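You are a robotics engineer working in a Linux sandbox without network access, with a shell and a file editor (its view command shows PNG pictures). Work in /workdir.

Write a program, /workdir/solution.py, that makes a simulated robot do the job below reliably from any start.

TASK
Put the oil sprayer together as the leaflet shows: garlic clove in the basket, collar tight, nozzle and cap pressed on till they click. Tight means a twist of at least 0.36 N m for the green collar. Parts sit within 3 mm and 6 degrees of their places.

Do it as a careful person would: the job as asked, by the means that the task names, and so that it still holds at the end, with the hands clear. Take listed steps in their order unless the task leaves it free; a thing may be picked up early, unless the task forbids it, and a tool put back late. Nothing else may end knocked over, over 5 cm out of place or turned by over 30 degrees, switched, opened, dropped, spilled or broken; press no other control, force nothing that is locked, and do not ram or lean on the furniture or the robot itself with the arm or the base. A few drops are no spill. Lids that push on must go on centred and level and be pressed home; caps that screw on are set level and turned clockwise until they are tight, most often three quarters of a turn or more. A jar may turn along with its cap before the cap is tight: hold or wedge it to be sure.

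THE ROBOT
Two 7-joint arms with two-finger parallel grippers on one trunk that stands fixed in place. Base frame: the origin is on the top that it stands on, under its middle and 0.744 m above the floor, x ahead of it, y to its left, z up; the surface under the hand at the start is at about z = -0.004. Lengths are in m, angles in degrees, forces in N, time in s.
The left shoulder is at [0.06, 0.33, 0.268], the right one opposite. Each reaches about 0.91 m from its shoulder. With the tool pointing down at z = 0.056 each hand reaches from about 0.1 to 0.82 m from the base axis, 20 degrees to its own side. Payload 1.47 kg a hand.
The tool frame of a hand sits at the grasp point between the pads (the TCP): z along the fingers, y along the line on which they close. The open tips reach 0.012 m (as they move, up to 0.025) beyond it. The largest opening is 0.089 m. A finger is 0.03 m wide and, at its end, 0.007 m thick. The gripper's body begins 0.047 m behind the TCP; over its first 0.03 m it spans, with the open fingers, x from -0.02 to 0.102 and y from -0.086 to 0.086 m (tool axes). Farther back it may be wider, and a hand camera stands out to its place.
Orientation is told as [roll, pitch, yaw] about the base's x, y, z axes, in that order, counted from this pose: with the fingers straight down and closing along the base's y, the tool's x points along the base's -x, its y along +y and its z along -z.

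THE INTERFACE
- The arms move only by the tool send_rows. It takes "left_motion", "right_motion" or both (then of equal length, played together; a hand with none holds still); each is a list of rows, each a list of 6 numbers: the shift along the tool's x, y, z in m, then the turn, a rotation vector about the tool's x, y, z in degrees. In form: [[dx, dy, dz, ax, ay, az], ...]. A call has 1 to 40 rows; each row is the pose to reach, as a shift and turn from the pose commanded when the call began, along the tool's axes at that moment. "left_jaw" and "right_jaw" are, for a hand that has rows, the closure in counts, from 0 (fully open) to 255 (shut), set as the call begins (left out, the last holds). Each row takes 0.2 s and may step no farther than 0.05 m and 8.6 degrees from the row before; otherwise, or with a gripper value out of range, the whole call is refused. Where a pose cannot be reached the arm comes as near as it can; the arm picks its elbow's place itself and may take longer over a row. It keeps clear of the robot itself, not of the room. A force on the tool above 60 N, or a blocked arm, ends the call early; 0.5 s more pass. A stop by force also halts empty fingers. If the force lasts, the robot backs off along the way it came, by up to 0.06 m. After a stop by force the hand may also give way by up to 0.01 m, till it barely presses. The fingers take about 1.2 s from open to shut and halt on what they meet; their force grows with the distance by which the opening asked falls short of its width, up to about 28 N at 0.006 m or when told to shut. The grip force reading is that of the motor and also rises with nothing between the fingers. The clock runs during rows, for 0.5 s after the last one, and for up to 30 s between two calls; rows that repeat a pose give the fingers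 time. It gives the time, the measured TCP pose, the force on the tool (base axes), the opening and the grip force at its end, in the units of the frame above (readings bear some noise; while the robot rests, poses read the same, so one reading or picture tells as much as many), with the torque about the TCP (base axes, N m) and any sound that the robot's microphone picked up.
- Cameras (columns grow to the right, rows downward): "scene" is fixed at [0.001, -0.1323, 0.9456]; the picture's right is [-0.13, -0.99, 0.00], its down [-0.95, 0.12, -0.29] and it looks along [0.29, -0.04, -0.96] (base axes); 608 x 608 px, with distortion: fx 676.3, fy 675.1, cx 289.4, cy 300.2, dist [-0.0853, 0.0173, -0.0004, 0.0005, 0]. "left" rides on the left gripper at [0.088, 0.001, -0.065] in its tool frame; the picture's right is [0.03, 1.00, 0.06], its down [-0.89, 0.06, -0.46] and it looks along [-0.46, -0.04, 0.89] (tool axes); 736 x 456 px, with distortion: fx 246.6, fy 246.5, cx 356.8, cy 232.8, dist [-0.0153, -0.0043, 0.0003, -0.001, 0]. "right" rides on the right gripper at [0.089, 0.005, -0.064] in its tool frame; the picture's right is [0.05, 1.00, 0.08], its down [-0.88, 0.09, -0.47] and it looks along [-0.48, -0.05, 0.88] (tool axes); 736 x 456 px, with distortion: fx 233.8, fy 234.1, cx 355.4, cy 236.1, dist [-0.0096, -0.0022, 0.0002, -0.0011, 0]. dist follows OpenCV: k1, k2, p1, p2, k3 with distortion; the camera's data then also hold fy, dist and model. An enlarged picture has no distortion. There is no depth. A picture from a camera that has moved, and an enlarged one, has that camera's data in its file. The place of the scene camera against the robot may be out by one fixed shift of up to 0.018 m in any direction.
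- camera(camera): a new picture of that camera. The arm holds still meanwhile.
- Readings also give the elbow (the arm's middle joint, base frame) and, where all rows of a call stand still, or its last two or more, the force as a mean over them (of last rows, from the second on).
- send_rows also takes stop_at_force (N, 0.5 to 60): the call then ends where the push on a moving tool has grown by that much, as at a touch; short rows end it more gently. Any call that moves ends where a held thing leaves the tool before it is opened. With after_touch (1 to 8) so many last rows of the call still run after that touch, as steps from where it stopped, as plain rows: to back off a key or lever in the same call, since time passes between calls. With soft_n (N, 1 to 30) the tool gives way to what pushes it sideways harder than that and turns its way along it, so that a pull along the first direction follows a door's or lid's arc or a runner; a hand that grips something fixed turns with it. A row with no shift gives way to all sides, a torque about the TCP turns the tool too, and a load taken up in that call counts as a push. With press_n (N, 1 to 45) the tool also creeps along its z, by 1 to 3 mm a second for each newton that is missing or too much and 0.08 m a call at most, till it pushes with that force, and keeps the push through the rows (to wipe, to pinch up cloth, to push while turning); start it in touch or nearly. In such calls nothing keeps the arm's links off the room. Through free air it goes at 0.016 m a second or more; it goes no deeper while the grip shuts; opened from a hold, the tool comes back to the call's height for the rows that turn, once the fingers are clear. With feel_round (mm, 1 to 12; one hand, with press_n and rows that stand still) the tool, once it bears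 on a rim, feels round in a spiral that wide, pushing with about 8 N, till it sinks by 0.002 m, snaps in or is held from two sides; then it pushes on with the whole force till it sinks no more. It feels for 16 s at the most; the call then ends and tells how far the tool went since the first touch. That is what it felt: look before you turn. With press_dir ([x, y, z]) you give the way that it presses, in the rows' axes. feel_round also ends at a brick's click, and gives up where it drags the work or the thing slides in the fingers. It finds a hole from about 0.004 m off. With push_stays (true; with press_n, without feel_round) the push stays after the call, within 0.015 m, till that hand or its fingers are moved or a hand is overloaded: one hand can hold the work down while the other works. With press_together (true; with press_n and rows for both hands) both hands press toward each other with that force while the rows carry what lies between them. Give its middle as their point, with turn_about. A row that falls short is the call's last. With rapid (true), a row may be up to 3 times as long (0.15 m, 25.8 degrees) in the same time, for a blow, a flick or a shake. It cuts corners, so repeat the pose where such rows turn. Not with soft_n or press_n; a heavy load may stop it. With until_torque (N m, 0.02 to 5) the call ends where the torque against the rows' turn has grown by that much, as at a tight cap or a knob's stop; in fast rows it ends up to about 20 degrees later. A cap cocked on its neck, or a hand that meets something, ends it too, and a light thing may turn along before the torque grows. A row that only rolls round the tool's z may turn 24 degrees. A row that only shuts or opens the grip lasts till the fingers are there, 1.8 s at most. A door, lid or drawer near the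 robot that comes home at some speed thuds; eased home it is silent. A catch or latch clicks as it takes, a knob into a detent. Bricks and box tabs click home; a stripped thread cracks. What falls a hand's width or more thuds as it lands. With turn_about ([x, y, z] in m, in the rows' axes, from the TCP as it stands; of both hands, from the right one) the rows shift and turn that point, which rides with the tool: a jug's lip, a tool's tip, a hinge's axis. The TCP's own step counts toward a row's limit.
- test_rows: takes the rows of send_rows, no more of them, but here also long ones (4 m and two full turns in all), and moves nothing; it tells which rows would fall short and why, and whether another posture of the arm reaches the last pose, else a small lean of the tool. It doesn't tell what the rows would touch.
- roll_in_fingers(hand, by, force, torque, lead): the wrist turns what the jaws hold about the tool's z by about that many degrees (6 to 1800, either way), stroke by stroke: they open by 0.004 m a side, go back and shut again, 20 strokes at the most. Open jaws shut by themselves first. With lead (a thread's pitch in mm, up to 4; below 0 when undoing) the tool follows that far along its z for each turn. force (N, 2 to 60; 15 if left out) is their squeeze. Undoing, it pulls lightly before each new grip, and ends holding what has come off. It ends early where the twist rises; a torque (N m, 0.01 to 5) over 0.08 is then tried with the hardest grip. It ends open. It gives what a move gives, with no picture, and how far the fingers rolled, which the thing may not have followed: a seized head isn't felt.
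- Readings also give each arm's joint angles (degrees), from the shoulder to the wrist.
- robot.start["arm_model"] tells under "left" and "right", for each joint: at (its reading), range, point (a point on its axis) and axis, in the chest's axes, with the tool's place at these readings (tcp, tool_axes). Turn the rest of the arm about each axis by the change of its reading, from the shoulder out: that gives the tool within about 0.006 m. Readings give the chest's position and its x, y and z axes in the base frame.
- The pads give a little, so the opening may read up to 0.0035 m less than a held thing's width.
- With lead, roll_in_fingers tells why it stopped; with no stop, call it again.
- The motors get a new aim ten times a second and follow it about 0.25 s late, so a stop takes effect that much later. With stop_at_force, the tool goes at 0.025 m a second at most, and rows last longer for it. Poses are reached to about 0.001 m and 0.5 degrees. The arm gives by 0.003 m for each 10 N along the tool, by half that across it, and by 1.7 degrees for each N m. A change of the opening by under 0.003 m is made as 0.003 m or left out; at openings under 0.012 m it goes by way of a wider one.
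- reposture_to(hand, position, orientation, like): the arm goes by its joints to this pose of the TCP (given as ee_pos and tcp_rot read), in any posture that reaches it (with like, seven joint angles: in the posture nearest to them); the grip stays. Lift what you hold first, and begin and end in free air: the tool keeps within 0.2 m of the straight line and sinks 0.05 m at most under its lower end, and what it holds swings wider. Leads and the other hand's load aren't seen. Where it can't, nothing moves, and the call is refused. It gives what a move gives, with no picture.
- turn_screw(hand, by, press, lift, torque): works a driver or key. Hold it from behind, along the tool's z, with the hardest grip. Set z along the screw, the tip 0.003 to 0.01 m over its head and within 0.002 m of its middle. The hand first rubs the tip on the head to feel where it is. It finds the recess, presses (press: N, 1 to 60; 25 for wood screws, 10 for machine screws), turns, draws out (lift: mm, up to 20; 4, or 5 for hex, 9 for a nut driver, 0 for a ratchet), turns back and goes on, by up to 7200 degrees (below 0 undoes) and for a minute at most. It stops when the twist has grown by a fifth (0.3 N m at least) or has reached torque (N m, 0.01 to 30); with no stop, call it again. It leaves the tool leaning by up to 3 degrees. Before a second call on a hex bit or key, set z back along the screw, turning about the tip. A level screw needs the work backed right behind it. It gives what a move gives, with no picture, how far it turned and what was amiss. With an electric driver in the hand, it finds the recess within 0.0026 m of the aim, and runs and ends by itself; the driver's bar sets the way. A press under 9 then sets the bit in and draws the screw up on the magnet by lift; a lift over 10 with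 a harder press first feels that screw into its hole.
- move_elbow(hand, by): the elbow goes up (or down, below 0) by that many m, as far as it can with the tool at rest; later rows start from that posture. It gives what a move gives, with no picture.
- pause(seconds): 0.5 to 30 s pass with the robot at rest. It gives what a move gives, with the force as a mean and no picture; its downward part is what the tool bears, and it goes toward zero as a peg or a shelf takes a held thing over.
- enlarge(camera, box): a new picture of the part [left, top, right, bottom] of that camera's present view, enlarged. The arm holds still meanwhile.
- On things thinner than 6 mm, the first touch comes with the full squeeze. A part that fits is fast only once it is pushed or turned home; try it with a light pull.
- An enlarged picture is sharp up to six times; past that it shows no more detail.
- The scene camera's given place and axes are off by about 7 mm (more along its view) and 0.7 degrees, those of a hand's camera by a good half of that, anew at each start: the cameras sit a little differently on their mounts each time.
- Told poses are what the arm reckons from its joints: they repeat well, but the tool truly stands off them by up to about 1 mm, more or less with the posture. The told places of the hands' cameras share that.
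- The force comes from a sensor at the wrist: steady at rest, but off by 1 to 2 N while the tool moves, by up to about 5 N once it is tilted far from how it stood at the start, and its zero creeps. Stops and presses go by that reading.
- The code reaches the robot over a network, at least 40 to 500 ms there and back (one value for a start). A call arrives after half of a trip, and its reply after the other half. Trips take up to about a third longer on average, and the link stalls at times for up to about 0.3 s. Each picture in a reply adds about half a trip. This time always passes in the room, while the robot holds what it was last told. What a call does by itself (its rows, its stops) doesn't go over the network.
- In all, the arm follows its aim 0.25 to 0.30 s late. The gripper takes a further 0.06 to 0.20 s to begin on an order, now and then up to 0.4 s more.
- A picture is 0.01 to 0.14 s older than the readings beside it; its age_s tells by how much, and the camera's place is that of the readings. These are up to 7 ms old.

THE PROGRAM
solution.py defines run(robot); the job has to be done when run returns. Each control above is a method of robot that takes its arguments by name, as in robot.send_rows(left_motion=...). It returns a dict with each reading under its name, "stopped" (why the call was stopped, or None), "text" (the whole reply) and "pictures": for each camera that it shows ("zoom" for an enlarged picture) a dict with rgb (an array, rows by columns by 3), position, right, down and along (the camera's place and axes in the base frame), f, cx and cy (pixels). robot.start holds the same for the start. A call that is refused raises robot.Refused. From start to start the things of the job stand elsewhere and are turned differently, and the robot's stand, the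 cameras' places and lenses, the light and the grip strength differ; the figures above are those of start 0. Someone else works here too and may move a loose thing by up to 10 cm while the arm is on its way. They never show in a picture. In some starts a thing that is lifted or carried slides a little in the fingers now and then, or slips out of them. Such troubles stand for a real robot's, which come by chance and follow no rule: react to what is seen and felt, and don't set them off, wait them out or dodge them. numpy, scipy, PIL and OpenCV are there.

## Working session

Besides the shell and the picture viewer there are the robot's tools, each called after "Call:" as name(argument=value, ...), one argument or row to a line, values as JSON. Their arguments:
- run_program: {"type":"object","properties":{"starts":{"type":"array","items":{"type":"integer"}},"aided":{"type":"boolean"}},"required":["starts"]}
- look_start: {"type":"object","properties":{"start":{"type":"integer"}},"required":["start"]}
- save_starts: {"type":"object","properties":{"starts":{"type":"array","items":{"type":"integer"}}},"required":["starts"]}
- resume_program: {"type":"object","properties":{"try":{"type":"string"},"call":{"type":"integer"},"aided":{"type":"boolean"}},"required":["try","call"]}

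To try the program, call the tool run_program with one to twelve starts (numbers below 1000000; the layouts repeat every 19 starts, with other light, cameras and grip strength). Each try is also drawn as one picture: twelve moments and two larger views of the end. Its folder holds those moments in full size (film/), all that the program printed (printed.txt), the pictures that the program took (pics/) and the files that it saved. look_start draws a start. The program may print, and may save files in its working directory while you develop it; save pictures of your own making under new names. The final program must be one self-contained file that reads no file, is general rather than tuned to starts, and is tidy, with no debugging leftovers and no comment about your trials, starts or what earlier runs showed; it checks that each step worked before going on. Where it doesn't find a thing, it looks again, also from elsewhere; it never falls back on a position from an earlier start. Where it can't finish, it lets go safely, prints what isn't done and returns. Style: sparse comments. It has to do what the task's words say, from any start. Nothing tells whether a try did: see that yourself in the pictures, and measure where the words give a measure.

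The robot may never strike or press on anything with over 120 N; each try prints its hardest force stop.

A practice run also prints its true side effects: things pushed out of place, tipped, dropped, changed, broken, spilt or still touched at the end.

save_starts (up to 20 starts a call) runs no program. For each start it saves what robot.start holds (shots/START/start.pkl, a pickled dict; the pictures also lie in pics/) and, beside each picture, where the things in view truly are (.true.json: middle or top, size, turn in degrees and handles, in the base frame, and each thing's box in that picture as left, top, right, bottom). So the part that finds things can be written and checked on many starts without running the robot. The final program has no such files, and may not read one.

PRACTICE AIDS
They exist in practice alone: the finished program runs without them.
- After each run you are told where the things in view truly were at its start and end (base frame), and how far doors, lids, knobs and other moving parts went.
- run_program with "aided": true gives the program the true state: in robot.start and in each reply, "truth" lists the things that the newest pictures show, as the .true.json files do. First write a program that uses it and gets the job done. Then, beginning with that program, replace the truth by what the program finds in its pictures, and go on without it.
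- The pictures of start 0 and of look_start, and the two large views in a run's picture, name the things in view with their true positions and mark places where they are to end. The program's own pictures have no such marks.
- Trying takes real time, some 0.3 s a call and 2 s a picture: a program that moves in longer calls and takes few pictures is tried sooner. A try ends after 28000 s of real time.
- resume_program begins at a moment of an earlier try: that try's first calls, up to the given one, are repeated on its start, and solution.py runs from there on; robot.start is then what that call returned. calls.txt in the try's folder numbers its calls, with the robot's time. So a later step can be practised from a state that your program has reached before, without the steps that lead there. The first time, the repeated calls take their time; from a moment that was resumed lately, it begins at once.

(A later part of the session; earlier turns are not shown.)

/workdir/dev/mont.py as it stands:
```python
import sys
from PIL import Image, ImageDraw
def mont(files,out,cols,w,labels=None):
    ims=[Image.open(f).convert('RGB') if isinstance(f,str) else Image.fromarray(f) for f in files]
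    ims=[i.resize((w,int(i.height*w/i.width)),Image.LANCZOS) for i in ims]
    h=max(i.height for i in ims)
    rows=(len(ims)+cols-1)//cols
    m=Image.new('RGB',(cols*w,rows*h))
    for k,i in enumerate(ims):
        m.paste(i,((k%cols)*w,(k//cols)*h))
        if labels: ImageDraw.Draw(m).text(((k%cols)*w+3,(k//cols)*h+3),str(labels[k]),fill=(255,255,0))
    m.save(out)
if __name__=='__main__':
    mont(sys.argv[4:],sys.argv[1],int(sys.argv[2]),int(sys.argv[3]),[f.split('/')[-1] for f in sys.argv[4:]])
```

View /tmp/m.png

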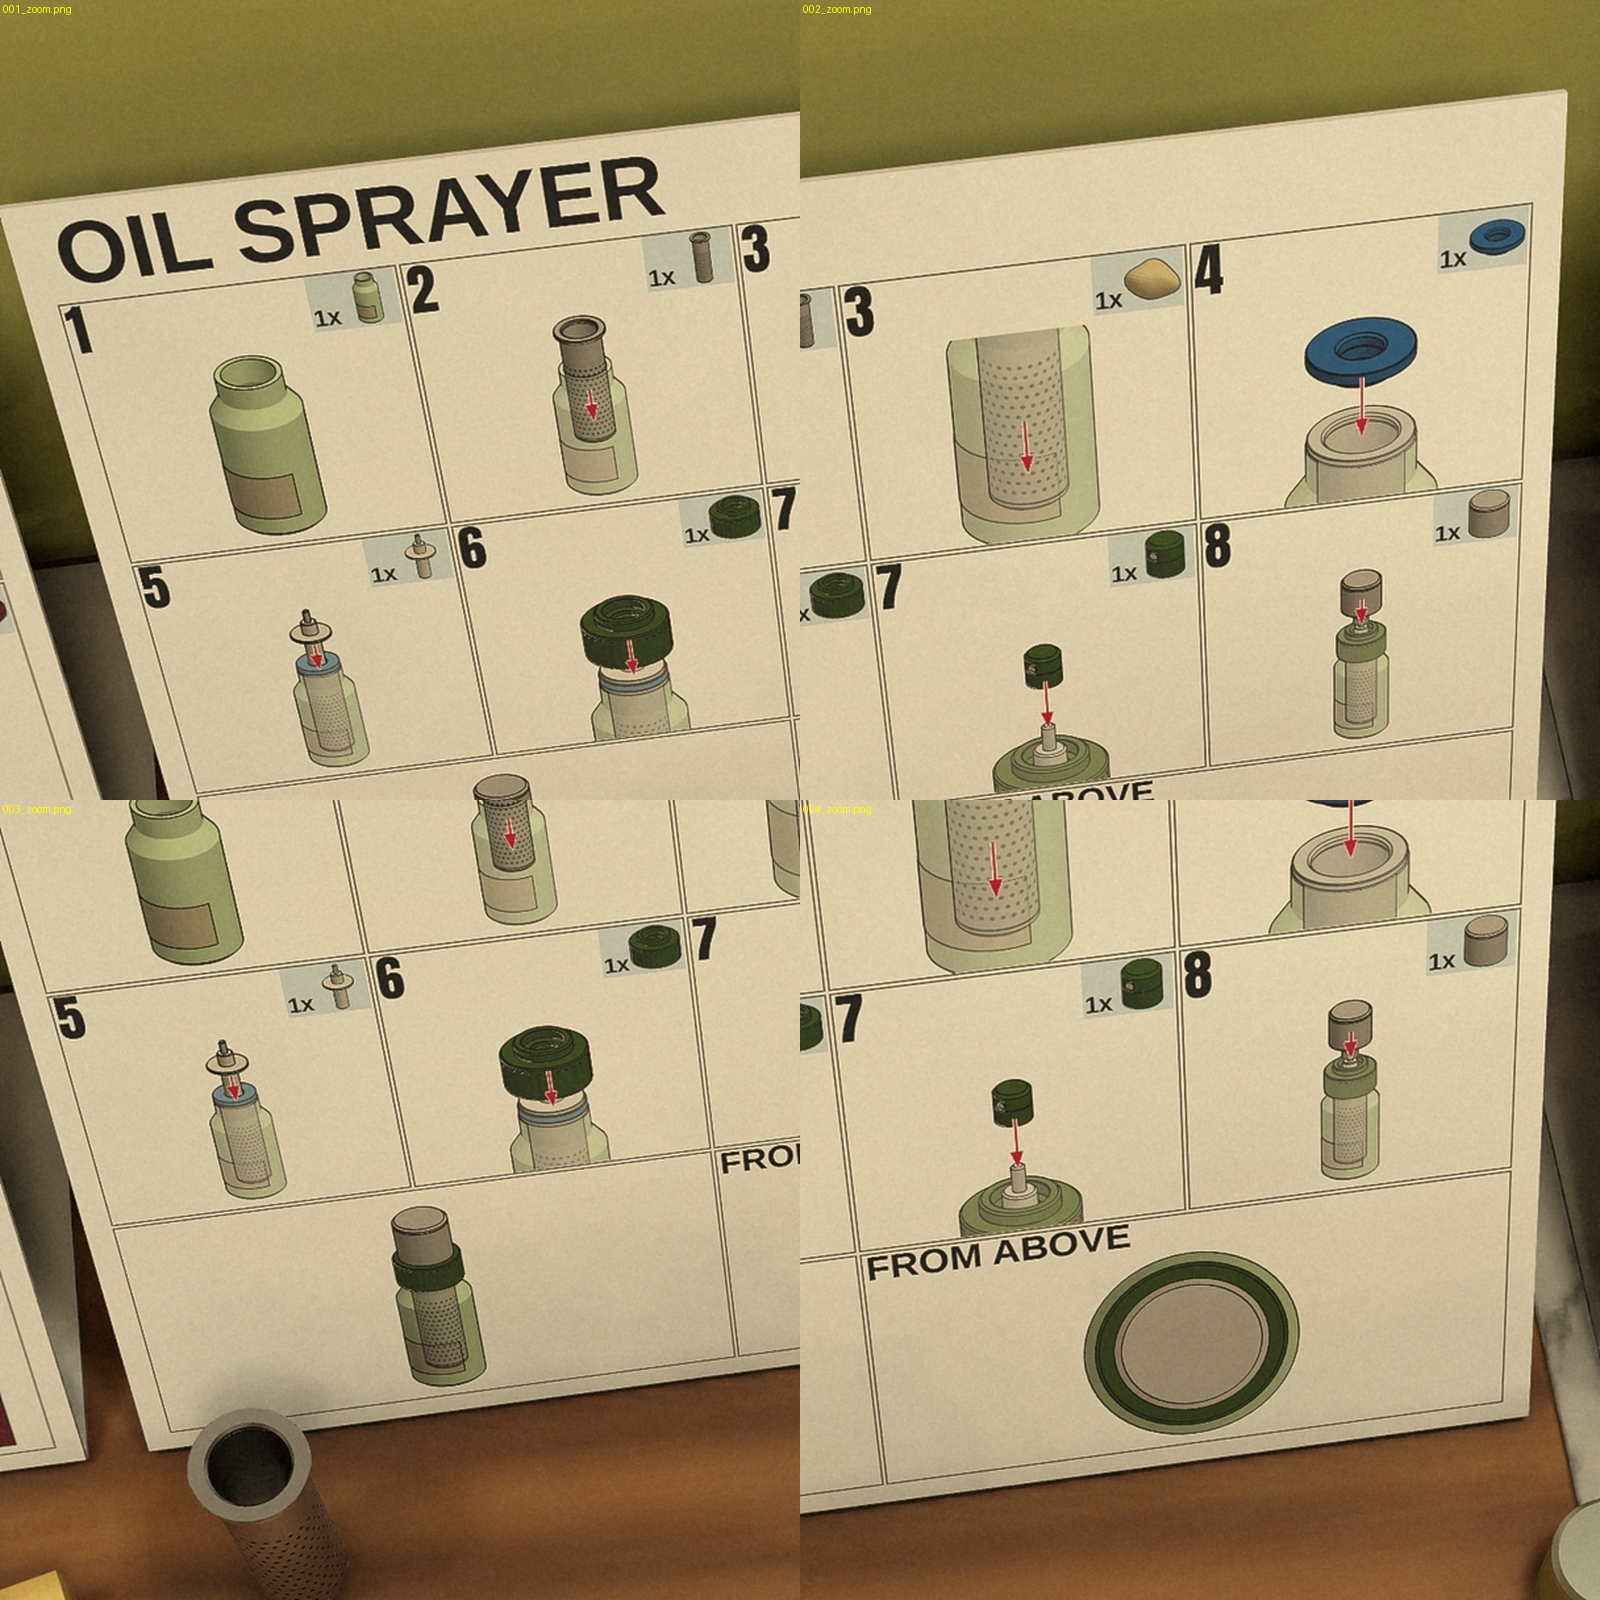

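```bash
cd /workdir; cat > dev/starts.py <<'EOF'
import pickle,numpy as np,json,glob
from scipy.spatial.transform import Rotation as Ro
np.set_printoptions(precision=3,suppress=True,linewidth=200)
R0=np.diag([-1.,1,-1])
for s in range(20):
    d=pickle.load(open(f'shots/{s}/start.pkl','rb'))
    for h in ('right','left'):
        R=Ro.from_euler('xyz',d[h+'_tcp_rot'],degrees=True).as_matrix()@R0
        p=d['pictures'][h]
        print(s,h[0],np.array(d[h+'_ee_pos']),np.round(d[h+'_tcp_rot']).astype(int),np.round(d[h+'_joint angles']).astype(int),R.T@(p['position']-d[h+'_ee_pos']),np.round(R.T@p['along'],2),p['f'],p['dist'][0])
    p=d['pictures']['scene']
    print('    ',p['position'],p['f'],p['rgb'].shape,d['pictures']['right']['rgb'].shape,d['arm_model']['right']['point'][0],d['arm_model']['left']['point'][0],d['pictures']['right']['model'])
EOF
python3 dev/starts.py; python3 dev/mont.py /tmp/m.png 1 1300 runs/003_start9/film.png
```

```text
0 r [ 0.396 -0.327  0.324] [0 0 0] [  76  -53  -47  125  -36   96 -142] [ 0.089  0.006 -0.065] [-0.48 -0.05  0.88] 233.8 -0.0096
0 l [0.462 0.022 0.334] [0 0 0] [  28    6   10   93   -1   82 -142] [ 0.088  0.001 -0.066] [-0.47 -0.04  0.88] 246.6 -0.0153
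     [ 0.001 -0.132  0.946] 676.3 (608, 608, 3) (456, 736, 3) [0.06, -0.33, 0.0] [0.06, 0.33, 0.0] radial
1 r [ 0.377 -0.472  0.316] [0 0 0] [-59 -30  27 127  13  80 143] [ 0.092  0.    -0.063] [-0.44  0.03  0.9 ] 192.0 0.0432
1 l [ 0.462 -0.005  0.306] [0 0 0] [  32    9    9   94   -1   78 -139] [ 0.092  0.002 -0.066] [-0.51 -0.06  0.86] 321.5 0.0062
     [0.085 0.013 0.926] 714.8 (608, 608, 3) (456, 736, 3) [0.06, -0.33, 0.0] [0.06, 0.33, 0.0] radial
2 r [ 0.382 -0.545  0.297] [0 0 0] [-56 -19  19 124   6  74 141] [ 0.086 -0.002 -0.066] [-0.55  0.06  0.83] 216.9 -0.0142
2 l [ 0.317 -0.048  0.372] [0 0 0] [  50   -4    5   97    0   86 -124] [ 0.088  0.006 -0.065] [-0.48 -0.    0.88] 293.2 -0.0085
     [ 0.039 -0.183  0.904] 724.2 (608, 608, 3) (456, 736, 3) [0.06, -0.33, 0.0] [0.06, 0.33, 0.0] radial
3 r [ 0.411 -0.465  0.321] [0 0 0] [-58 -24  30 121  12  80 148] [ 0.092 -0.002 -0.065] [-0.56 -0.02  0.83] 266.9 0.0203
3 l [ 0.463 -0.004  0.319] [0 0 0] [  30    9   11   91   -2   80 -139] [ 0.086  0.005 -0.063] [-0.54  0.01  0.84] 287.1 -0.0052
     [ 0.054 -0.051  0.933] 650.5 (608, 608, 3) (456, 736, 3) [0.06, -0.33, 0.0] [0.06, 0.33, 0.0] radial
4 r [ 0.338 -0.377  0.354] [0 0 0] [-49 -44  25 128  17  92 150] [ 0.087  0.003 -0.063] [-0.48  0.05  0.87] 269.4 0.0505
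4 l [ 0.498 -0.036  0.299] [0 0 0] [  30   19   12   81   -4   80 -137] [ 0.094  0.    -0.066] [-0.45 -0.06  0.89] 231.0 0.0168
     [ 0.066 -0.127  0.946] 624.9 (608, 608, 3) (456, 736, 3) [0.06, -0.33, 0.0] [0.06, 0.33, 0.0] radial
5 r [ 0.378 -0.509  0.349] [0 0 0] [-60 -24  24 118  10  84 141] [ 0.087  0.    -0.064] [-0.51  0.06  0.86] 241.5 0.0519
5 l [ 0.463 -0.006  0.335] [0 0 0] [  30    9   11   88   -2   83 -139] [ 0.089  0.001 -0.066] [-0.48  0.02  0.87] 225.3 0.0165
     [ 0.063 -0.905  0.68 ] 625.2 (608, 608, 3) (456, 736, 3) [0.06, -0.33, 0.0] [0.06, 0.33, 0.0] radial
6 r [ 0.426 -0.463  0.356] [0 0 0] [-57 -20  30 113  10  85 151] [ 0.086  0.001 -0.066] [-0.54 -0.02  0.84] 207.9 -0.0118
6 l [ 0.385 -0.07   0.31 ] [0 0 0] [  41    7   10   95   -1   78 -128] [ 0.095 -0.004 -0.066] [-0.55 -0.05  0.83] 169.5 0.0507
     [-0.003  0.04   0.929] 608.8 (608, 608, 3) (456, 736, 3) [0.06, -0.33, 0.0] [0.06, 0.33, 0.0] radial
7 r [ 0.069 -0.731  0.374] [0 0 0] [-86 -15  -2 108  -1  86  92] [ 0.091  0.003 -0.069] [-0.53  0.05  0.85] 214.5 0.0426
7 l [ 0.463 -0.004  0.348] [0 0 0] [  29   10   13   86   -2   85 -139] [ 0.087  0.003 -0.069] [-0.5   0.02  0.87] 200.1 0.004
     [-0.046 -1.482  0.69 ] 746.2 (608, 608, 3) (456, 736, 3) [0.06, -0.33, 0.0] [0.06, 0.33, 0.0] radial
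8 r [ 0.186 -0.71   0.292] [0 0 0] [-73 -15   1 122   0  73 108] [ 0.089  0.005 -0.064] [-0.47  0.01  0.88] 176.5 -0.0042
8 l [ 0.52  -0.012  0.282] [0 0 0] [  22   20   19   83   -7   78 -139] [ 0.088 -0.006 -0.067] [-0.53 -0.01  0.85] 206.8 -0.0002
     [-0.326  0.482  0.856] 746.2 (608, 608, 3) (456, 736, 3) [0.06, -0.33, 0.0] [0.06, 0.33, 0.0] radial
9 r [ 0.068 -0.73   0.341] [0 0 0] [-89 -15   0 114   0  81  91] [ 0.088  0.006 -0.069] [-0.58  0.06  0.81] 177.8 0.0404
9 l [ 0.319 -0.035  0.381] [0 0 0] [  53   -5    2   98    0   88 -126] [ 0.092  0.    -0.062] [-0.46  0.03  0.89] 192.8 -0.0099
     [ 0.048 -0.304  1.01 ] 738.8 (608, 608, 3) (456, 736, 3) [0.06, -0.33, 0.0] [0.06, 0.33, 0.0] radial
10 r [ 0.407 -0.495  0.339] [0 0 0] [-68 -23  34 117  13  83 142] [ 0.087  0.005 -0.068] [-0.54 -0.03  0.84] 271.6 0.0128
10 l [ 0.39  -0.036  0.31 ] [0 0 0] [  44    3    4  100    0   77 -132] [ 0.084 -0.004 -0.063] [-0.49 -0.07  0.87] 197.5 0.008
     [ 0.11  -0.023  0.909] 753.6 (608, 608, 3) (456, 736, 3) [0.06, -0.33, 0.0] [0.06, 0.33, 0.0] radial
11 r [ 0.337 -0.51   0.384] [0 0 0] [-56 -29  16 117   8  91 138] [ 0.084  0.002 -0.064] [-0.57  0.02  0.82] 220.4 0.0352
11 l [ 0.462 -0.021  0.315] [0 0 0] [  32   11   10   89   -2   80 -138] [ 0.087 -0.003 -0.064] [-0.5  -0.    0.87] 170.2 -0.0045
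     [ 0.037 -0.132  0.939] 651.0 (608, 608, 3) (456, 736, 3) [0.06, -0.33, 0.0] [0.06, 0.33, 0.0] radial
12 r [ 0.402 -0.525  0.356] [0 0 0] [-69 -20  32 112  10  85 141] [ 0.091 -0.005 -0.069] [-0.58  0.04  0.81] 230.9 0.046
12 l [ 0.39  -0.036  0.296] [0 0 0] [  45    3    3  103    0   75 -132] [ 0.095  0.003 -0.069] [-0.5  -0.06  0.87] 192.7 0.0345
     [ 0.038 -0.952  0.567] 639.5 (608, 608, 3) (456, 736, 3) [0.06, -0.33, 0.0] [0.06, 0.33, 0.0] radial
13 r [ 0.337 -0.507  0.342] [0 0 0] [-51 -30  14 125   7  84 140] [ 0.089  0.002 -0.062] [-0.49 -0.01  0.87] 211.3 -0.0133
13 l [ 0.39  -0.04   0.309] [0 0 0] [  45    3    4  100    0   77 -132] [ 0.087  0.004 -0.068] [-0.53 -0.06  0.85] 282.8 0.0475
     [ 0.042 -0.086  0.926] 746.2 (608, 608, 3) (456, 736, 3) [0.06, -0.33, 0.0] [0.06, 0.33, 0.0] radial
14 r [ 0.332 -0.418  0.348] [0 0 0] [-48 -40  20 130  12  89 147] [ 0.084  0.004 -0.063] [-0.55 -0.03  0.84] 273.9 0.0408
14 l [ 0.39  -0.029  0.299] [0 0 0] [  42    2    6  103    0   75 -132] [ 0.096  0.004 -0.068] [-0.56  0.02  0.83] 183.3 0.0228
     [-0.105  0.249  0.719] 723.2 (608, 608, 3) (456, 736, 3) [0.06, -0.33, 0.0] [0.06, 0.33, 0.0] radial
15 r [ 0.37  -0.434  0.334] [0 0 0] [-57 -35  28 126  16  85 145] [ 0.09  -0.004 -0.062] [-0.45  0.06  0.89] 181.9 -0.0018
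15 l [ 0.463 -0.008  0.357] [0 0 0] [  30   10   11   83   -2   87 -139] [ 0.09   0.    -0.065] [-0.52 -0.07  0.85] 194.4 0.0416
     [-0.057 -0.88   0.628] 641.8 (608, 608, 3) (456, 736, 3) [0.06, -0.33, 0.0] [0.06, 0.33, 0.0] radial
16 r [ 0.374 -0.521  0.344] [0 0 0] [-59 -24  22 119   9  83 140] [ 0.094 -0.003 -0.068] [-0.49 -0.05  0.87] 224.4 0.034
16 l [ 0.319 -0.033  0.39 ] [0 0 0] [  46   -5    8   96    1   89 -126] [ 0.091  0.005 -0.067] [-0.53  0.05  0.85] 188.5 -0.0138
     [ 0.1   -0.071  0.914] 703.6 (608, 608, 3) (456, 736, 3) [0.06, -0.33, 0.0] [0.06, 0.33, 0.0] radial
17 r [ 0.399 -0.501  0.325] [0 0 0] [-61 -22  28 120  10  80 143] [ 0.086 -0.002 -0.066] [-0.54 -0.    0.84] 222.1 0.0501
17 l [ 0.391 -0.029  0.32 ] [0 0 0] [  41    2    6  100    0   78 -132] [ 0.087  0.002 -0.063] [-0.58  0.02  0.82] 195.6 -0.0153
     [ 0.129 -0.176  0.938] 556.6 (608, 608, 3) (456, 736, 3) [0.06, -0.33, 0.0] [0.06, 0.33, 0.0] radial
18 r [ 0.392 -0.507  0.338] [0 0 0] [-62 -23  27 119  10  82 142] [ 0.091 -0.001 -0.065] [-0.49  0.06  0.87] 255.8 0.0465
18 l [ 0.317 -0.049  0.388] [0 0 0] [  40   -3   16   94    1   89 -125] [ 0.09   0.005 -0.062] [-0.52  0.05  0.85] 254.5 -0.0087
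     [ 0.111 -0.099  0.901] 622.5 (608, 608, 3) (456, 736, 3) [0.06, -0.33, 0.0] [0.06, 0.33, 0.0] radial
19 r [ 0.394 -0.344  0.358] [0 0 0] [  74  -51  -45  119  -34  100 -145] [ 0.091 -0.001 -0.069] [-0.54  0.01  0.84] 196.1 -0.0079
19 l [0.462 0.022 0.342] [0 0 0] [  25    6   13   91   -1   83 -142] [ 0.088 -0.003 -0.066] [-0.49  0.02  0.87] 208.2 0.033
     [0.06  0.043 0.928] 590.5 (608, 608, 3) (456, 736, 3) [0.06, -0.33, 0.0] [0.06, 0.33, 0.0] radial
```

View /tmp/m.png

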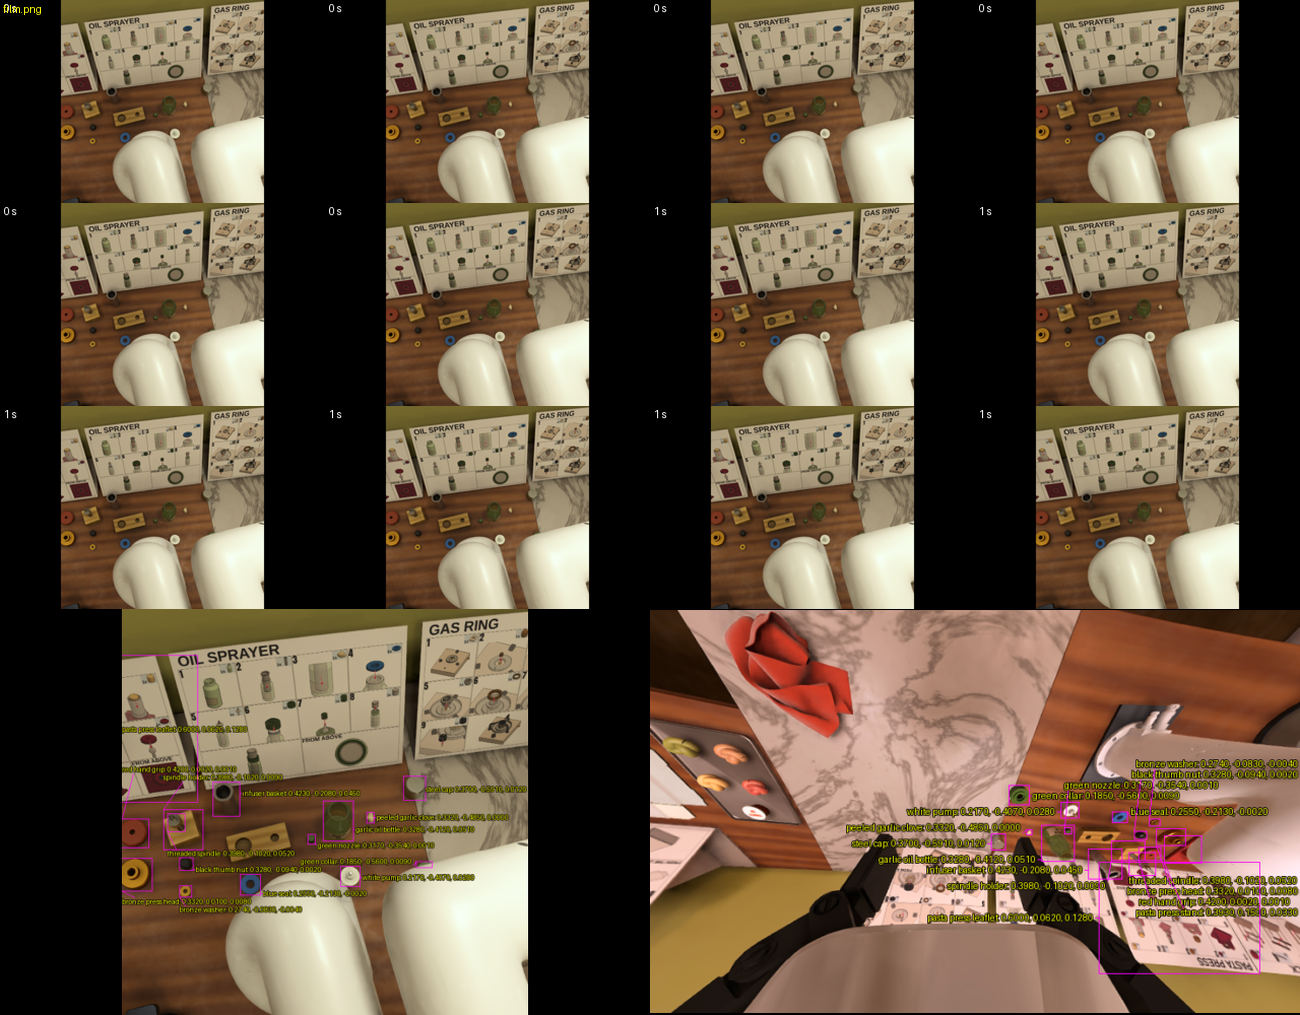

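```bash
cd /workdir; cat > dev/lib0.py <<'EOF'
import numpy as np, time, pickle
from scipy.spatial.transform import Rotation as Ro
np.set_printoptions(precision=4,suppress=True,linewidth=200)
DOWN=np.diag([-1.,1,-1])
def rz(a): return Ro.from_euler('z',a,degrees=True).as_matrix()
def ry(a): return Ro.from_euler('y',a,degrees=True).as_matrix()
def rx(a): return Ro.from_euler('x',a,degrees=True).as_matrix()
def ori(yaw,pitch=0): return rz(yaw)@ry(pitch)@DOWN
def rpy(R): return Ro.from_matrix(R@DOWN).as_euler('xyz',degrees=True)
class Bot:
    def __init__(s,robot): s.r=robot; s.s=dict(robot.start); s.truth={}; s.up(robot.start)
    def up(s,r):
        for t in r.get('truth',[]): s.truth[t['name']]=t
        if 'left_ee_pos' in r: s.s=r
        return r
    def call(s,n,**k): return s.up(getattr(s.r,n)(**k))
    def pose(s,h): return np.array(s.s[h+'_ee_pos']), Ro.from_euler('xyz',s.s[h+'_tcp_rot'],degrees=True).as_matrix()@DOWN
    def row(s,h,p,R):
        p0,R0=s.pose(h)
        return [float(v) for v in np.r_[R0.T@(np.array(p)-p0),Ro.from_matrix(R0.T@R).as_rotvec(degrees=True)]]
    def move(s,h,p=None,R=None,step=0.04,jaw=None,hold=0,**k):
        p0,R0=s.pose(h)
        p=p0 if p is None else p; R=R0 if R is None else R
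        r=np.array(s.row(h,p,R)); n=int(max(1,np.ceil(np.linalg.norm(r[:3])/step),np.ceil(np.linalg.norm(r[3:])/8)))
        n=min(n,40-hold)
        k[h+'_motion']=[(r*(i+1)/n).tolist() for i in range(n)]+[r.tolist()]*hold
        if jaw is not None: k[h+'_jaw']=int(jaw)
        return s.call('send_rows',**k)
    def jaw(s,h,c): return s.call('send_rows',**{h+'_motion':[[0]*6],h+'_jaw':int(c)})
    def brief(s,h,r=None):
        r=r or s.s
        std=('stopped','text','clock','truth','pictures','chest position','chest axes')
        ex={k:v for k,v in r.items() if k not in std and not k.startswith(('left_','right_')) and 'joints allow' not in k}
        return f"{r['clock']} {h[0]} {r[h+'_ee_pos']} {r[h+'_tcp_rot']} F{r[h+'_contact_force']} T{r[h+'_wrist_torque']} gap {r[h+'_finger_gap']} {r[h+'_grasp_force']} q{np.round(r[h+'_joint angles']).astype(int)} {r['stopped'] or ''} {ex or ''}"
    def zoom(s,cam,c,size,pic=None):
        if cam=='scene': p=s.r.start['pictures']['scene']
        else:
            p=dict(s.r.start['pictures'][cam]); st=s.r.start
            R0=Ro.from_euler('xyz',st[cam+'_tcp_rot'],degrees=True).as_matrix()@DOWN
            p1,R1=s.pose(cam); M=R1@R0.T
            p['position']=p1+M@(p['position']-st[cam+'_ee_pos'])
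            for a in ('right','down','along'): p[a]=M@p[a]
        d = np.array(c)-p['position']
        z = d@p['along']; x=d@p['right']/z; y=d@p['down']/z
        r2=x*x+y*y; k=1+p['dist'][0]*r2+p['dist'][1]*r2*r2
        u=p['cx']+p['f']*x*k; v=p['cy']+p['f']*y*k; h=size/2*p['f']/z
        H,W=p['rgb'].shape[:2]
        return s.call('enlarge',camera=cam,box=[int(np.clip(u-h,0,W-10)),int(np.clip(v-h,0,H-10)),int(np.clip(u+h,10,W)),int(np.clip(v+h,10,H))])['pictures']['zoom']
def fk(m,q):
    R=np.eye(3); t=np.array([0,0,0.268]); pts=[];ax=[]
    for i in range(7):
        a=np.array(m['axis'][i]); a=a/np.linalg.norm(a); p=np.array(m['point'][i])
        pts.append(R@p+t); ax.append(R@a)
        Q=Ro.from_rotvec(a*np.radians(q[i]-m['at'][i])).as_matrix()
        t=t+R@(p-Q@p); R=R@Q
    return R@m['tcp']+t, R@np.array(m['tool_axes']).T, np.array(pts),np.array(ax)
def ik(m,p,R,q0,it=200):
    q=np.array(q0,float); lo,hi=np.array(m['range']).T
    for _ in range(it):
        p1,R1,pts,ax=fk(m,q)
        e=np.r_[p-p1,0.2*Ro.from_matrix(R@R1.T).as_rotvec()]
        if np.linalg.norm(e)<1e-5: break
        J=np.vstack([np.cross(ax,p1-pts).T,0.2*ax.T])
        d=J.T@np.linalg.solve(J@J.T+1e-4*np.eye(6),e)
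        d*=min(1,0.15/np.abs(d).max())
        q=np.clip(q+np.degrees(d),lo+2,hi-2)
    return q,np.linalg.norm(e)
EOF
cat > solution.py <<'EOF'
import sys; sys.path.insert(0,'/workdir/dev')
from lib0 import *
def run(robot):
    b=Bot(robot)
    b.move('left',[0.35,0.3,0.35]); print(b.brief('left'))
    b.move('right',[0.40,-0.33,0.30]); print(b.brief('right'))
    t0=time.time()
    for yaw in (0,45,90,135,179,-45,-90,-135):
        for r in (0.13,0.15,0.17,0.19,0.21,0.23,0.26):
            p=[0.06+r,-0.33,0.02]
            rows=[b.row('right',[p[0],p[1],0.2],ori(yaw)),b.row('right',p,ori(yaw))]
            print(yaw,r,b.call('test_rows',right_motion=rows)['text'].replace('right hand would fall short','')[:230])
    print(time.time()-t0)
    print(' '*3000)
EOF
```

```text
(no output)
```

Call:
run_program(
  starts=[12],
  aided=true,
)

```text
start 12: the program ran to its end; ended at 23 s after 58 calls; force stops 0; side effects: none; picture: runs/004_start12/film.png
truly, at the start (base frame, m): garlic oil bottle middle [0.365, -0.325, 0.06], turned 61.0 degrees; infuser basket middle [0.253, -0.125, 0.054], turned -166.0 degrees; peeled garlic clove middle [0.265, -0.494, 0.006], turned -15.0 degrees; blue seal middle [0.245, -0.31, 0.004], turned -122.0 degrees; white pump middle [0.392, -0.418, 0.036], turned -84.0 degrees; green collar middle [0.45, -0.458, 0.015], turned -97.0 degrees; green nozzle middle [0.288, -0.452, 0.007], turned 94.0 degrees; steel cap middle [0.437, -0.291, 0.019], turned 123.0 degrees; threaded spindle middle [0.407, -0.04, 0.051], turned 111.0 degrees; spindle holder middle [0.407, -0.04, 0.013], turned -69.0 degrees; red hand grip middle [0.376, 0.044, 0.005], turned -99.0 degrees; black thumb nut middle [0.311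, -0.076, 0.007], turned 100.0 degrees; bronze washer middle [0.308, -0.026, 0.001], turned -139.0 degrees; bronze press head middle [0.286, 0.034, 0.012], turned 85.0 degrees; pasta press leaflet middle [0.549, 0.139, 0.132], turned -85.0 degrees; pump holder middle [0.362, -0.19, 0.01], turned -71.0 degrees
truly, at the end (base frame, m): garlic oil bottle middle [0.365, -0.325, 0.06], turned 61.0 degrees; infuser basket middle [0.253, -0.125, 0.054], turned -166.0 degrees; peeled garlic clove middle [0.265, -0.494, 0.006], turned -15.0 degrees; blue seal middle [0.245, -0.31, 0.004], turned -122.0 degrees; white pump middle [0.392, -0.418, 0.036], turned -84.0 degrees; green collar middle [0.45, -0.458, 0.015], turned -97.0 degrees; green nozzle middle [0.288, -0.452, 0.007], turned 94.0 degrees; steel cap middle [0.437, -0.291, 0.019], turned 123.0 degrees; oil sprayer leaflet middle [0.592, -0.309, 0.132], turned -85.0 degrees; pump holder middle [0.362, -0.19, 0.01], turned -71.0 degrees; fettuccine die middle [0.263, 0.287, 0.007], turned -39.0 degrees; pasta press stand middle [0.333, 0.168, 0.041], turned -63.0 degrees; pasta press leaflet middle [0.549, 0.139, 0.132], turned -85.0 degrees; white piston middle [0.227, 0.397, 0.013], turned -79.0 degrees; threaded spindle middle [0.407, -0.04, 0.051], turned 111.0 degrees; black thumb nut middle [0.311, -0.076, 0.007], turned 100.0 degrees
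```

```bash
cd /workdir; sed 's/ *$//' runs/004_start12/printed.txt
```

```text
2.7 l [0.3497, 0.3003, 0.3498] [-0.1, -0.1, 0.1] F[-0.2, -0.1, -0.5] T[0.01, -0.03, 0.01] gap 0.0887 0.0 q[  31  -39  -17  129  -10   88 -162]
4.8 r [0.3999, -0.33, 0.2995] [-0.1, 0.1, 0.0] F[-0.1, 0.1, 0.2] T[-0.02, -0.01, 0.01] gap 0.0887 0.2 q[-56 -40  42 130  25  83 155]
0 0.13 : row 1, 2 (row 1: the arm would meet the robot's body; short by 0.057 m and 0.0 degrees; no clear posture reaches the last pose from here; it does with the tool turned by [0.0, 30.0, 0.0] degrees about the base axes)
0 0.15 : row 1, 2 (row 1: the arm would meet the robot's body; short by 0.022 m and 0.0 degrees; no clear posture reaches the last pose from here; it does with the tool turned by [-21.0, 21.0, 0.0] degrees about the base axes)
0 0.17 : row 1, 2 (row 1: the arm would meet the robot's body; short by 0.022 m and 0.0 degrees; no clear posture reaches the last pose from here; it does with the tool turned by [-11.0, 11.0, 0.0] degrees about the base axes)
0 0.19 : row 2 (row 2: the arm would meet the robot's body; short by 0.067 m and 0.0 degrees; another posture of the arm reaches the last pose)
0 0.21 every row is in reach
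0 0.23 every row is in reach
0 0.26 every row is in reach
45 0.13 : row 2 (row 2: joint 4, 7 at its end (1 is at the shoulder); short by 0.101 m and 0.0 degrees; no clear posture reaches the last pose from here; it does with the tool turned by [-11.0, 11.0, 0.0] degrees about the base axes)
45 0.15 : row 2 (row 2: joint 4, 7 at its end (1 is at the shoulder); short by 0.08 m and 0.0 degrees; another posture of the arm reaches the last pose)
45 0.17 : row 2 (row 2: joint 4, 7 at its end (1 is at the shoulder); short by 0.045 m and 0.0 degrees; another posture of the arm reaches the last pose)
45 0.19 : row 2 (row 2: the arm would meet the robot's body; short by 0.027 m and 0.0 degrees; another posture of the arm reaches the last pose)
45 0.21 every row is in reach
45 0.23 every row is in reach
45 0.26 every row is in reach
90 0.13 : row 1, 2 (row 1: the arm would meet the robot's body; short by 0.021 m and 8.0 degrees; no clear posture reaches the last pose from here)
90 0.15 : row 1, 2 (row 1: the arm would meet the robot's body; short by 0.007 m and 3.0 degrees; no clear posture reaches the last pose from here; it does with the tool turned by [0.0, 15.0, 0.0] degrees about the base axes)
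90 0.17 : row 2 (row 2: joint 2, 4 at its end (1 is at the shoulder); short by 0.027 m and 0.0 degrees; no clear posture reaches the last pose from here; it does with the tool turned by [-11.0, 11.0, 0.0] degrees about the base axes)
90 0.19 : row 2 (row 2: the arm would meet the robot's body; short by 0.027 m and 0.0 degrees; another posture of the arm reaches the last pose)
90 0.21 every row is in reach
90 0.23 every row is in reach
90 0.26 every row is in reach
135 0.13 : row 2 (row 2: joint 2, 4 at its end (1 is at the shoulder); short by 0.091 m and 0.0 degrees; another posture of the arm reaches the last pose)
135 0.15 : row 2 (row 2: joint 2, 4 at its end (1 is at the shoulder); short by 0.064 m and 0.0 degrees; another posture of the arm reaches the last pose)
135 0.17 : row 2 (row 2: joint 2, 4 at its end (1 is at the shoulder); short by 0.027 m and 0.0 degrees; another posture of the arm reaches the last pose)
135 0.19 : row 2 (row 2: the arm would meet the robot's body; short by 0.027 m and 0.0 degrees; another posture of the arm reaches the last pose)
135 0.21 every row is in reach
135 0.23 every row is in reach
135 0.26 every row is in reach
179 0.13 : row 2 (row 2: joint 2, 4 at its end (1 is at the shoulder); short by 0.091 m and 0.0 degrees; another posture of the arm reaches the last pose)
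179 0.15 : row 2 (row 2: joint 2, 4 at its end (1 is at the shoulder); short by 0.064 m and 0.0 degrees; another posture of the arm reaches the last pose)
179 0.17 : row 2 (row 2: joint 2, 4 at its end (1 is at the shoulder); short by 0.027 m and 0.0 degrees; another posture of the arm reaches the last pose)
179 0.19 : row 2 (row 2: the arm would meet the robot's body; short by 0.027 m and 0.0 degrees; another posture of the arm reaches the last pose)
179 0.21 every row is in reach
179 0.23 every row is in reach
179 0.26 every row is in reach
-45 0.13 : row 1, 2 (row 1: the arm would meet the robot's body; short by 0.078 m and 16.0 degrees; no clear posture reaches the last pose from here; it does with the tool turned by [-11.0, 11.0, 0.0] degrees about the base axes)
-45 0.15 : row 1, 2 (row 1: the arm would meet the robot's body; short by 0.057 m and 12.0 degrees; another posture of the arm reaches the last pose)
-45 0.17 : row 1, 2 (row 1: the arm would meet the robot's body; short by 0.044 m and 11.0 degrees; another posture of the arm reaches the last pose)
-45 0.19 : row 1, 2 (row 1: the arm would meet the robot's body; short by 0.039 m and 10.0 degrees; another posture of the arm reaches the last pose)
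-45 0.21 : row 1, 2 (row 1: the arm would meet the robot's body; short by 0.009 m and 3.0 degrees; another posture of the arm reaches the last pose)
-45 0.23 : row 2 (row 2: the arm would meet the robot's body; short by 0.122 m and 0.0 degrees; another posture of the arm reaches the last pose)
-45 0.26 : row 2 (row 2: the arm would meet the robot's body; short by 0.079 m and 0.0 degrees; another posture of the arm reaches the last pose)
-90 0.13 : row 1, 2 (row 1: the arm would meet the robot's body; short by 0.077 m and 30.0 degrees; no clear posture reaches the last pose from here)
-90 0.15 : row 1, 2 (row 1: the arm would meet the robot's body; short by 0.062 m and 26.0 degrees; no clear posture reaches the last pose from here; it does with the tool turned by [0.0, 15.0, 0.0] degrees about the base axes)
-90 0.17 : row 1, 2 (row 1: the arm would meet the robot's body; short by 0.049 m and 22.0 degrees; no clear posture reaches the last pose from here; it does with the tool turned by [0.0, 15.0, 0.0] degrees about the base axes)
-90 0.19 : row 1, 2 (row 1: the arm would meet the robot's body; short by 0.034 m and 17.0 degrees; another posture of the arm reaches the last pose)
-90 0.21 : row 1, 2 (row 1: joint 2, 7 at its end (1 is at the shoulder); short by 0.025 m and 14.0 degrees; another posture of the arm reaches the last pose)
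-90 0.23 : row 1, 2 (row 1: joint 2, 7 at its end (1 is at the shoulder); short by 0.025 m and 15.0 degrees; another posture of the arm reaches the last pose)
-90 0.26 : row 1, 2 (row 1: joint 2, 7 at its end (1 is at the shoulder); short by 0.024 m and 16.0 degrees; another posture of the arm reaches the last pose)
-135 0.13 : row 1, 2 (row 1: the arm would meet the robot's body; short by 0.093 m and 54.0 degrees; another posture of the arm reaches the last pose)
-135 0.15 : row 1, 2 (row 1: joint 2, 7 at its end (1 is at the shoulder); short by 0.081 m and 51.0 degrees; another posture of the arm reaches the last pose)
-135 0.17 : row 1, 2 (row 1: joint 2, 7 at its end (1 is at the shoulder); short by 0.075 m and 51.0 degrees; another posture of the arm reaches the last pose)
-135 0.19 : row 1, 2 (row 1: joint 2, 7 at its end (1 is at the shoulder); short by 0.071 m and 54.0 degrees; another posture of the arm reaches the last pose)
-135 0.21 : row 1, 2 (row 1: joint 2, 7 at its end (1 is at the shoulder); short by 0.067 m and 55.0 degrees; another posture of the arm reaches the last pose)
-135 0.23 : row 1, 2 (row 1: joint 2, 7 at its end (1 is at the shoulder); short by 0.062 m and 57.0 degrees; another posture of the arm reaches the last pose)
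-135 0.26 : row 1, 2 (row 1: joint 2, 7 at its end (1 is at the shoulder); short by 0.056 m and 59.0 degrees; another posture of the arm reaches the last pose)
22.618812322616577
```

```bash
cd /workdir; cat > solution.py <<'EOF'
import sys; sys.path.insert(0,'/workdir/dev')
from lib0 import *
def run(robot):
    b=Bot(robot); out={}
    b.move('left',[0.35,0.3,0.35])
    cam=robot.start['pictures']['scene']['position']
    P=np.array([0.30,-0.56,0.30])
    v=P-cam; v/=np.linalg.norm(v)
    z=np.array([0,0,-1.]); z-=v*(z@v); z/=np.linalg.norm(z)
    RA=np.c_[-v,np.cross(z,-v),z]
    RB=RA@rz(-90)
    def snap(name,c,size):
        p,R=b.pose('right')
        out[name]=(p,R,b.s['right_finger_gap'],b.zoom('scene',p+R@np.array(c),size))
        print(name,b.brief('right'))
    b.move('right',P,RB); snap('side',[0.03,0,-0.08],0.26)
    b.move('right',P,RA); snap('open',[0,0,-0.07],0.22)
    for c in (128,255):
        b.jaw('right',c); snap('jaw%d'%c,[0,0,-0.04],0.16)
    for c in (230,200,170,100,50,20,0):
        b.jaw('right',c); print(c,b.brief('right'))
    T=dict(b.truth)
    for n,dz,gap,yaw in (('green nozzle',0.015,0.035,0),('blue seal',0.013,0.06,0),('green collar',0.03,0.07,0),('white pump',0.062,0.04,0),('steel cap',0.035,0.06,-30),('infuser basket',0.108,0.06,0),('garlic oil bottle',0.122,0.06,0)):
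        t=T[n]; c=np.array(t['centre']); z0=t['foot_top_z'][0]
        if n in('steel cap',): continue
        b.move('right',[c[0],c[1],0.26],ori(yaw),jaw=255*(1-gap/0.089))
        b.move('right',[c[0],c[1],z0+dz+0.04],ori(yaw))
        b.move('right',[c[0],c[1],z0+dz+0.012],ori(yaw),stop_at_force=5)
        b.jaw('right',255); print(n,b.brief('right'))
        g=b.pose('right')[0]
        b.move('right',[c[0],c[1],0.28])
        d=g[2]-c[2]
        b.move('right',P-z*d,RA); snap(n,[0,0,d],max(0.07,t['size'][2]*1.25))
        if n in ('green nozzle','blue seal','green collar'):
            b.move('right',P+v*0.0,RA@ry(50)); snap(n+' under',[0,0,d],0.08)
        b.move('right',[c[0],c[1],0.28],ori(yaw))
        b.move('right',g+[0,0,0.02],ori(yaw))
        b.move('right',g,ori(yaw),stop_at_force=4)
        b.jaw('right',255*(1-gap/0.089))
        b.move('right',[c[0],c[1],0.26])
    pickle.dump(out,open('out.pkl','wb'))
    print(' '*3000)
EOF
cat > dev/ortho.py <<'EOF'
import pickle,sys,cv2,numpy as np
from mont import mont
def ortho(p,R,q,ax,u0,u1,v0,v1,res,grid):
    U,V=np.meshgrid(np.arange(u0,u1,res),np.arange(v0,v1,res))
    d=p+U[...,None]*R[:,ax]/1000+V[...,None]*R[:,2]/1000-q['position']
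    z=d@q['along']
    im=cv2.remap(q['rgb'],(q['cx']+q['f']*(d@q['right'])/z).astype('f'),(q['cy']+q['f']*(d@q['down'])/z).astype('f'),cv2.INTER_CUBIC)
    o=im.copy()
    for u in range(int(np.ceil(u0/grid))*grid,u1,grid):
        x=int(round((u-u0)/res)); cv2.line(o,(x,0),(x,9999),(0,255,255),1)
    for u in range(int(np.ceil(v0/grid))*grid,v1,grid):
        x=int(round((u-v0)/res)); cv2.line(o,(0,x),(9999,x),(0,255,255),1)
    im=cv2.addWeighted(im,0.7,o,0.3,0)
    for u in range(int(np.ceil(u0/grid))*grid,u1,grid):
        cv2.putText(im,str(u),(int((u-u0)/res)-8,12),0,0.35,(255,255,0))
    for u in range(int(np.ceil(v0/grid))*grid,v1,grid):
        cv2.putText(im,str(u),(0,int((u-v0)/res)+4),0,0.35,(255,255,0))
    return im
EOF
```

```text
(no output)
```

Call:
run_program(
  starts=[12],
  aided=true,
)

```text
start 12: the program ran to its end; ended at 171 s after 94 calls; force stops 0; side effects: none; picture: runs/005_start12/film.png
truly, at the start (base frame, m): garlic oil bottle middle [0.365, -0.325, 0.06], turned 61.0 degrees; infuser basket middle [0.253, -0.125, 0.054], turned -166.0 degrees; peeled garlic clove middle [0.265, -0.494, 0.006], turned -15.0 degrees; blue seal middle [0.245, -0.31, 0.004], turned -122.0 degrees; white pump middle [0.392, -0.418, 0.036], turned -84.0 degrees; green collar middle [0.45, -0.458, 0.015], turned -97.0 degrees; green nozzle middle [0.288, -0.452, 0.007], turned 94.0 degrees; steel cap middle [0.437, -0.291, 0.019], turned 123.0 degrees; threaded spindle middle [0.407, -0.04, 0.051], turned 111.0 degrees; spindle holder middle [0.407, -0.04, 0.013], turned -69.0 degrees; red hand grip middle [0.376, 0.044, 0.005], turned -99.0 degrees; black thumb nut middle [0.311, -0.076, 0.007], turned 100.0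 degrees; bronze washer middle [0.308, -0.026, 0.001], turned -139.0 degrees; bronze press head middle [0.286, 0.034, 0.012], turned 85.0 degrees; pasta press leaflet middle [0.549, 0.139, 0.132], turned -85.0 degrees; pump holder middle [0.362, -0.19, 0.01], turned -71.0 degrees
truly, at the end (base frame, m): garlic oil bottle middle [0.367, -0.325, 0.06], turned 58.0 degrees; infuser basket middle [0.257, -0.125, 0.054], turned -165.0 degrees; peeled garlic clove middle [0.265, -0.494, 0.006], turned -15.0 degrees; blue seal middle [0.245, -0.31, 0.004], turned -122.0 degrees; white pump middle [0.391, -0.419, 0.036], turned -82.0 degrees; green collar middle [0.449, -0.459, 0.015], turned -97.0 degrees; green nozzle middle [0.288, -0.451, 0.007], turned 102.0 degrees; steel cap middle [0.437, -0.291, 0.019], turned 123.0 degrees; pump holder middle [0.362, -0.19, 0.01], turned -71.0 degrees; oil sprayer leaflet middle [0.592, -0.309, 0.132], turned -85.0 degrees; fettuccine die middle [0.263, 0.287, 0.007], turned -39.0 degrees; threaded spindle middle [0.407, -0.04, 0.051], turned 111.0 degrees; pasta press stand middle [0.333, 0.168, 0.041], turned -63.0 degrees; black thumb nut middle [0.311, -0.076, 0.007], turned 100.0 degrees; pasta press leaflet middle [0.549, 0.139, 0.132], turned -85.0 degrees; white piston middle [0.227, 0.397, 0.013], turned -79.0 degrees
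```

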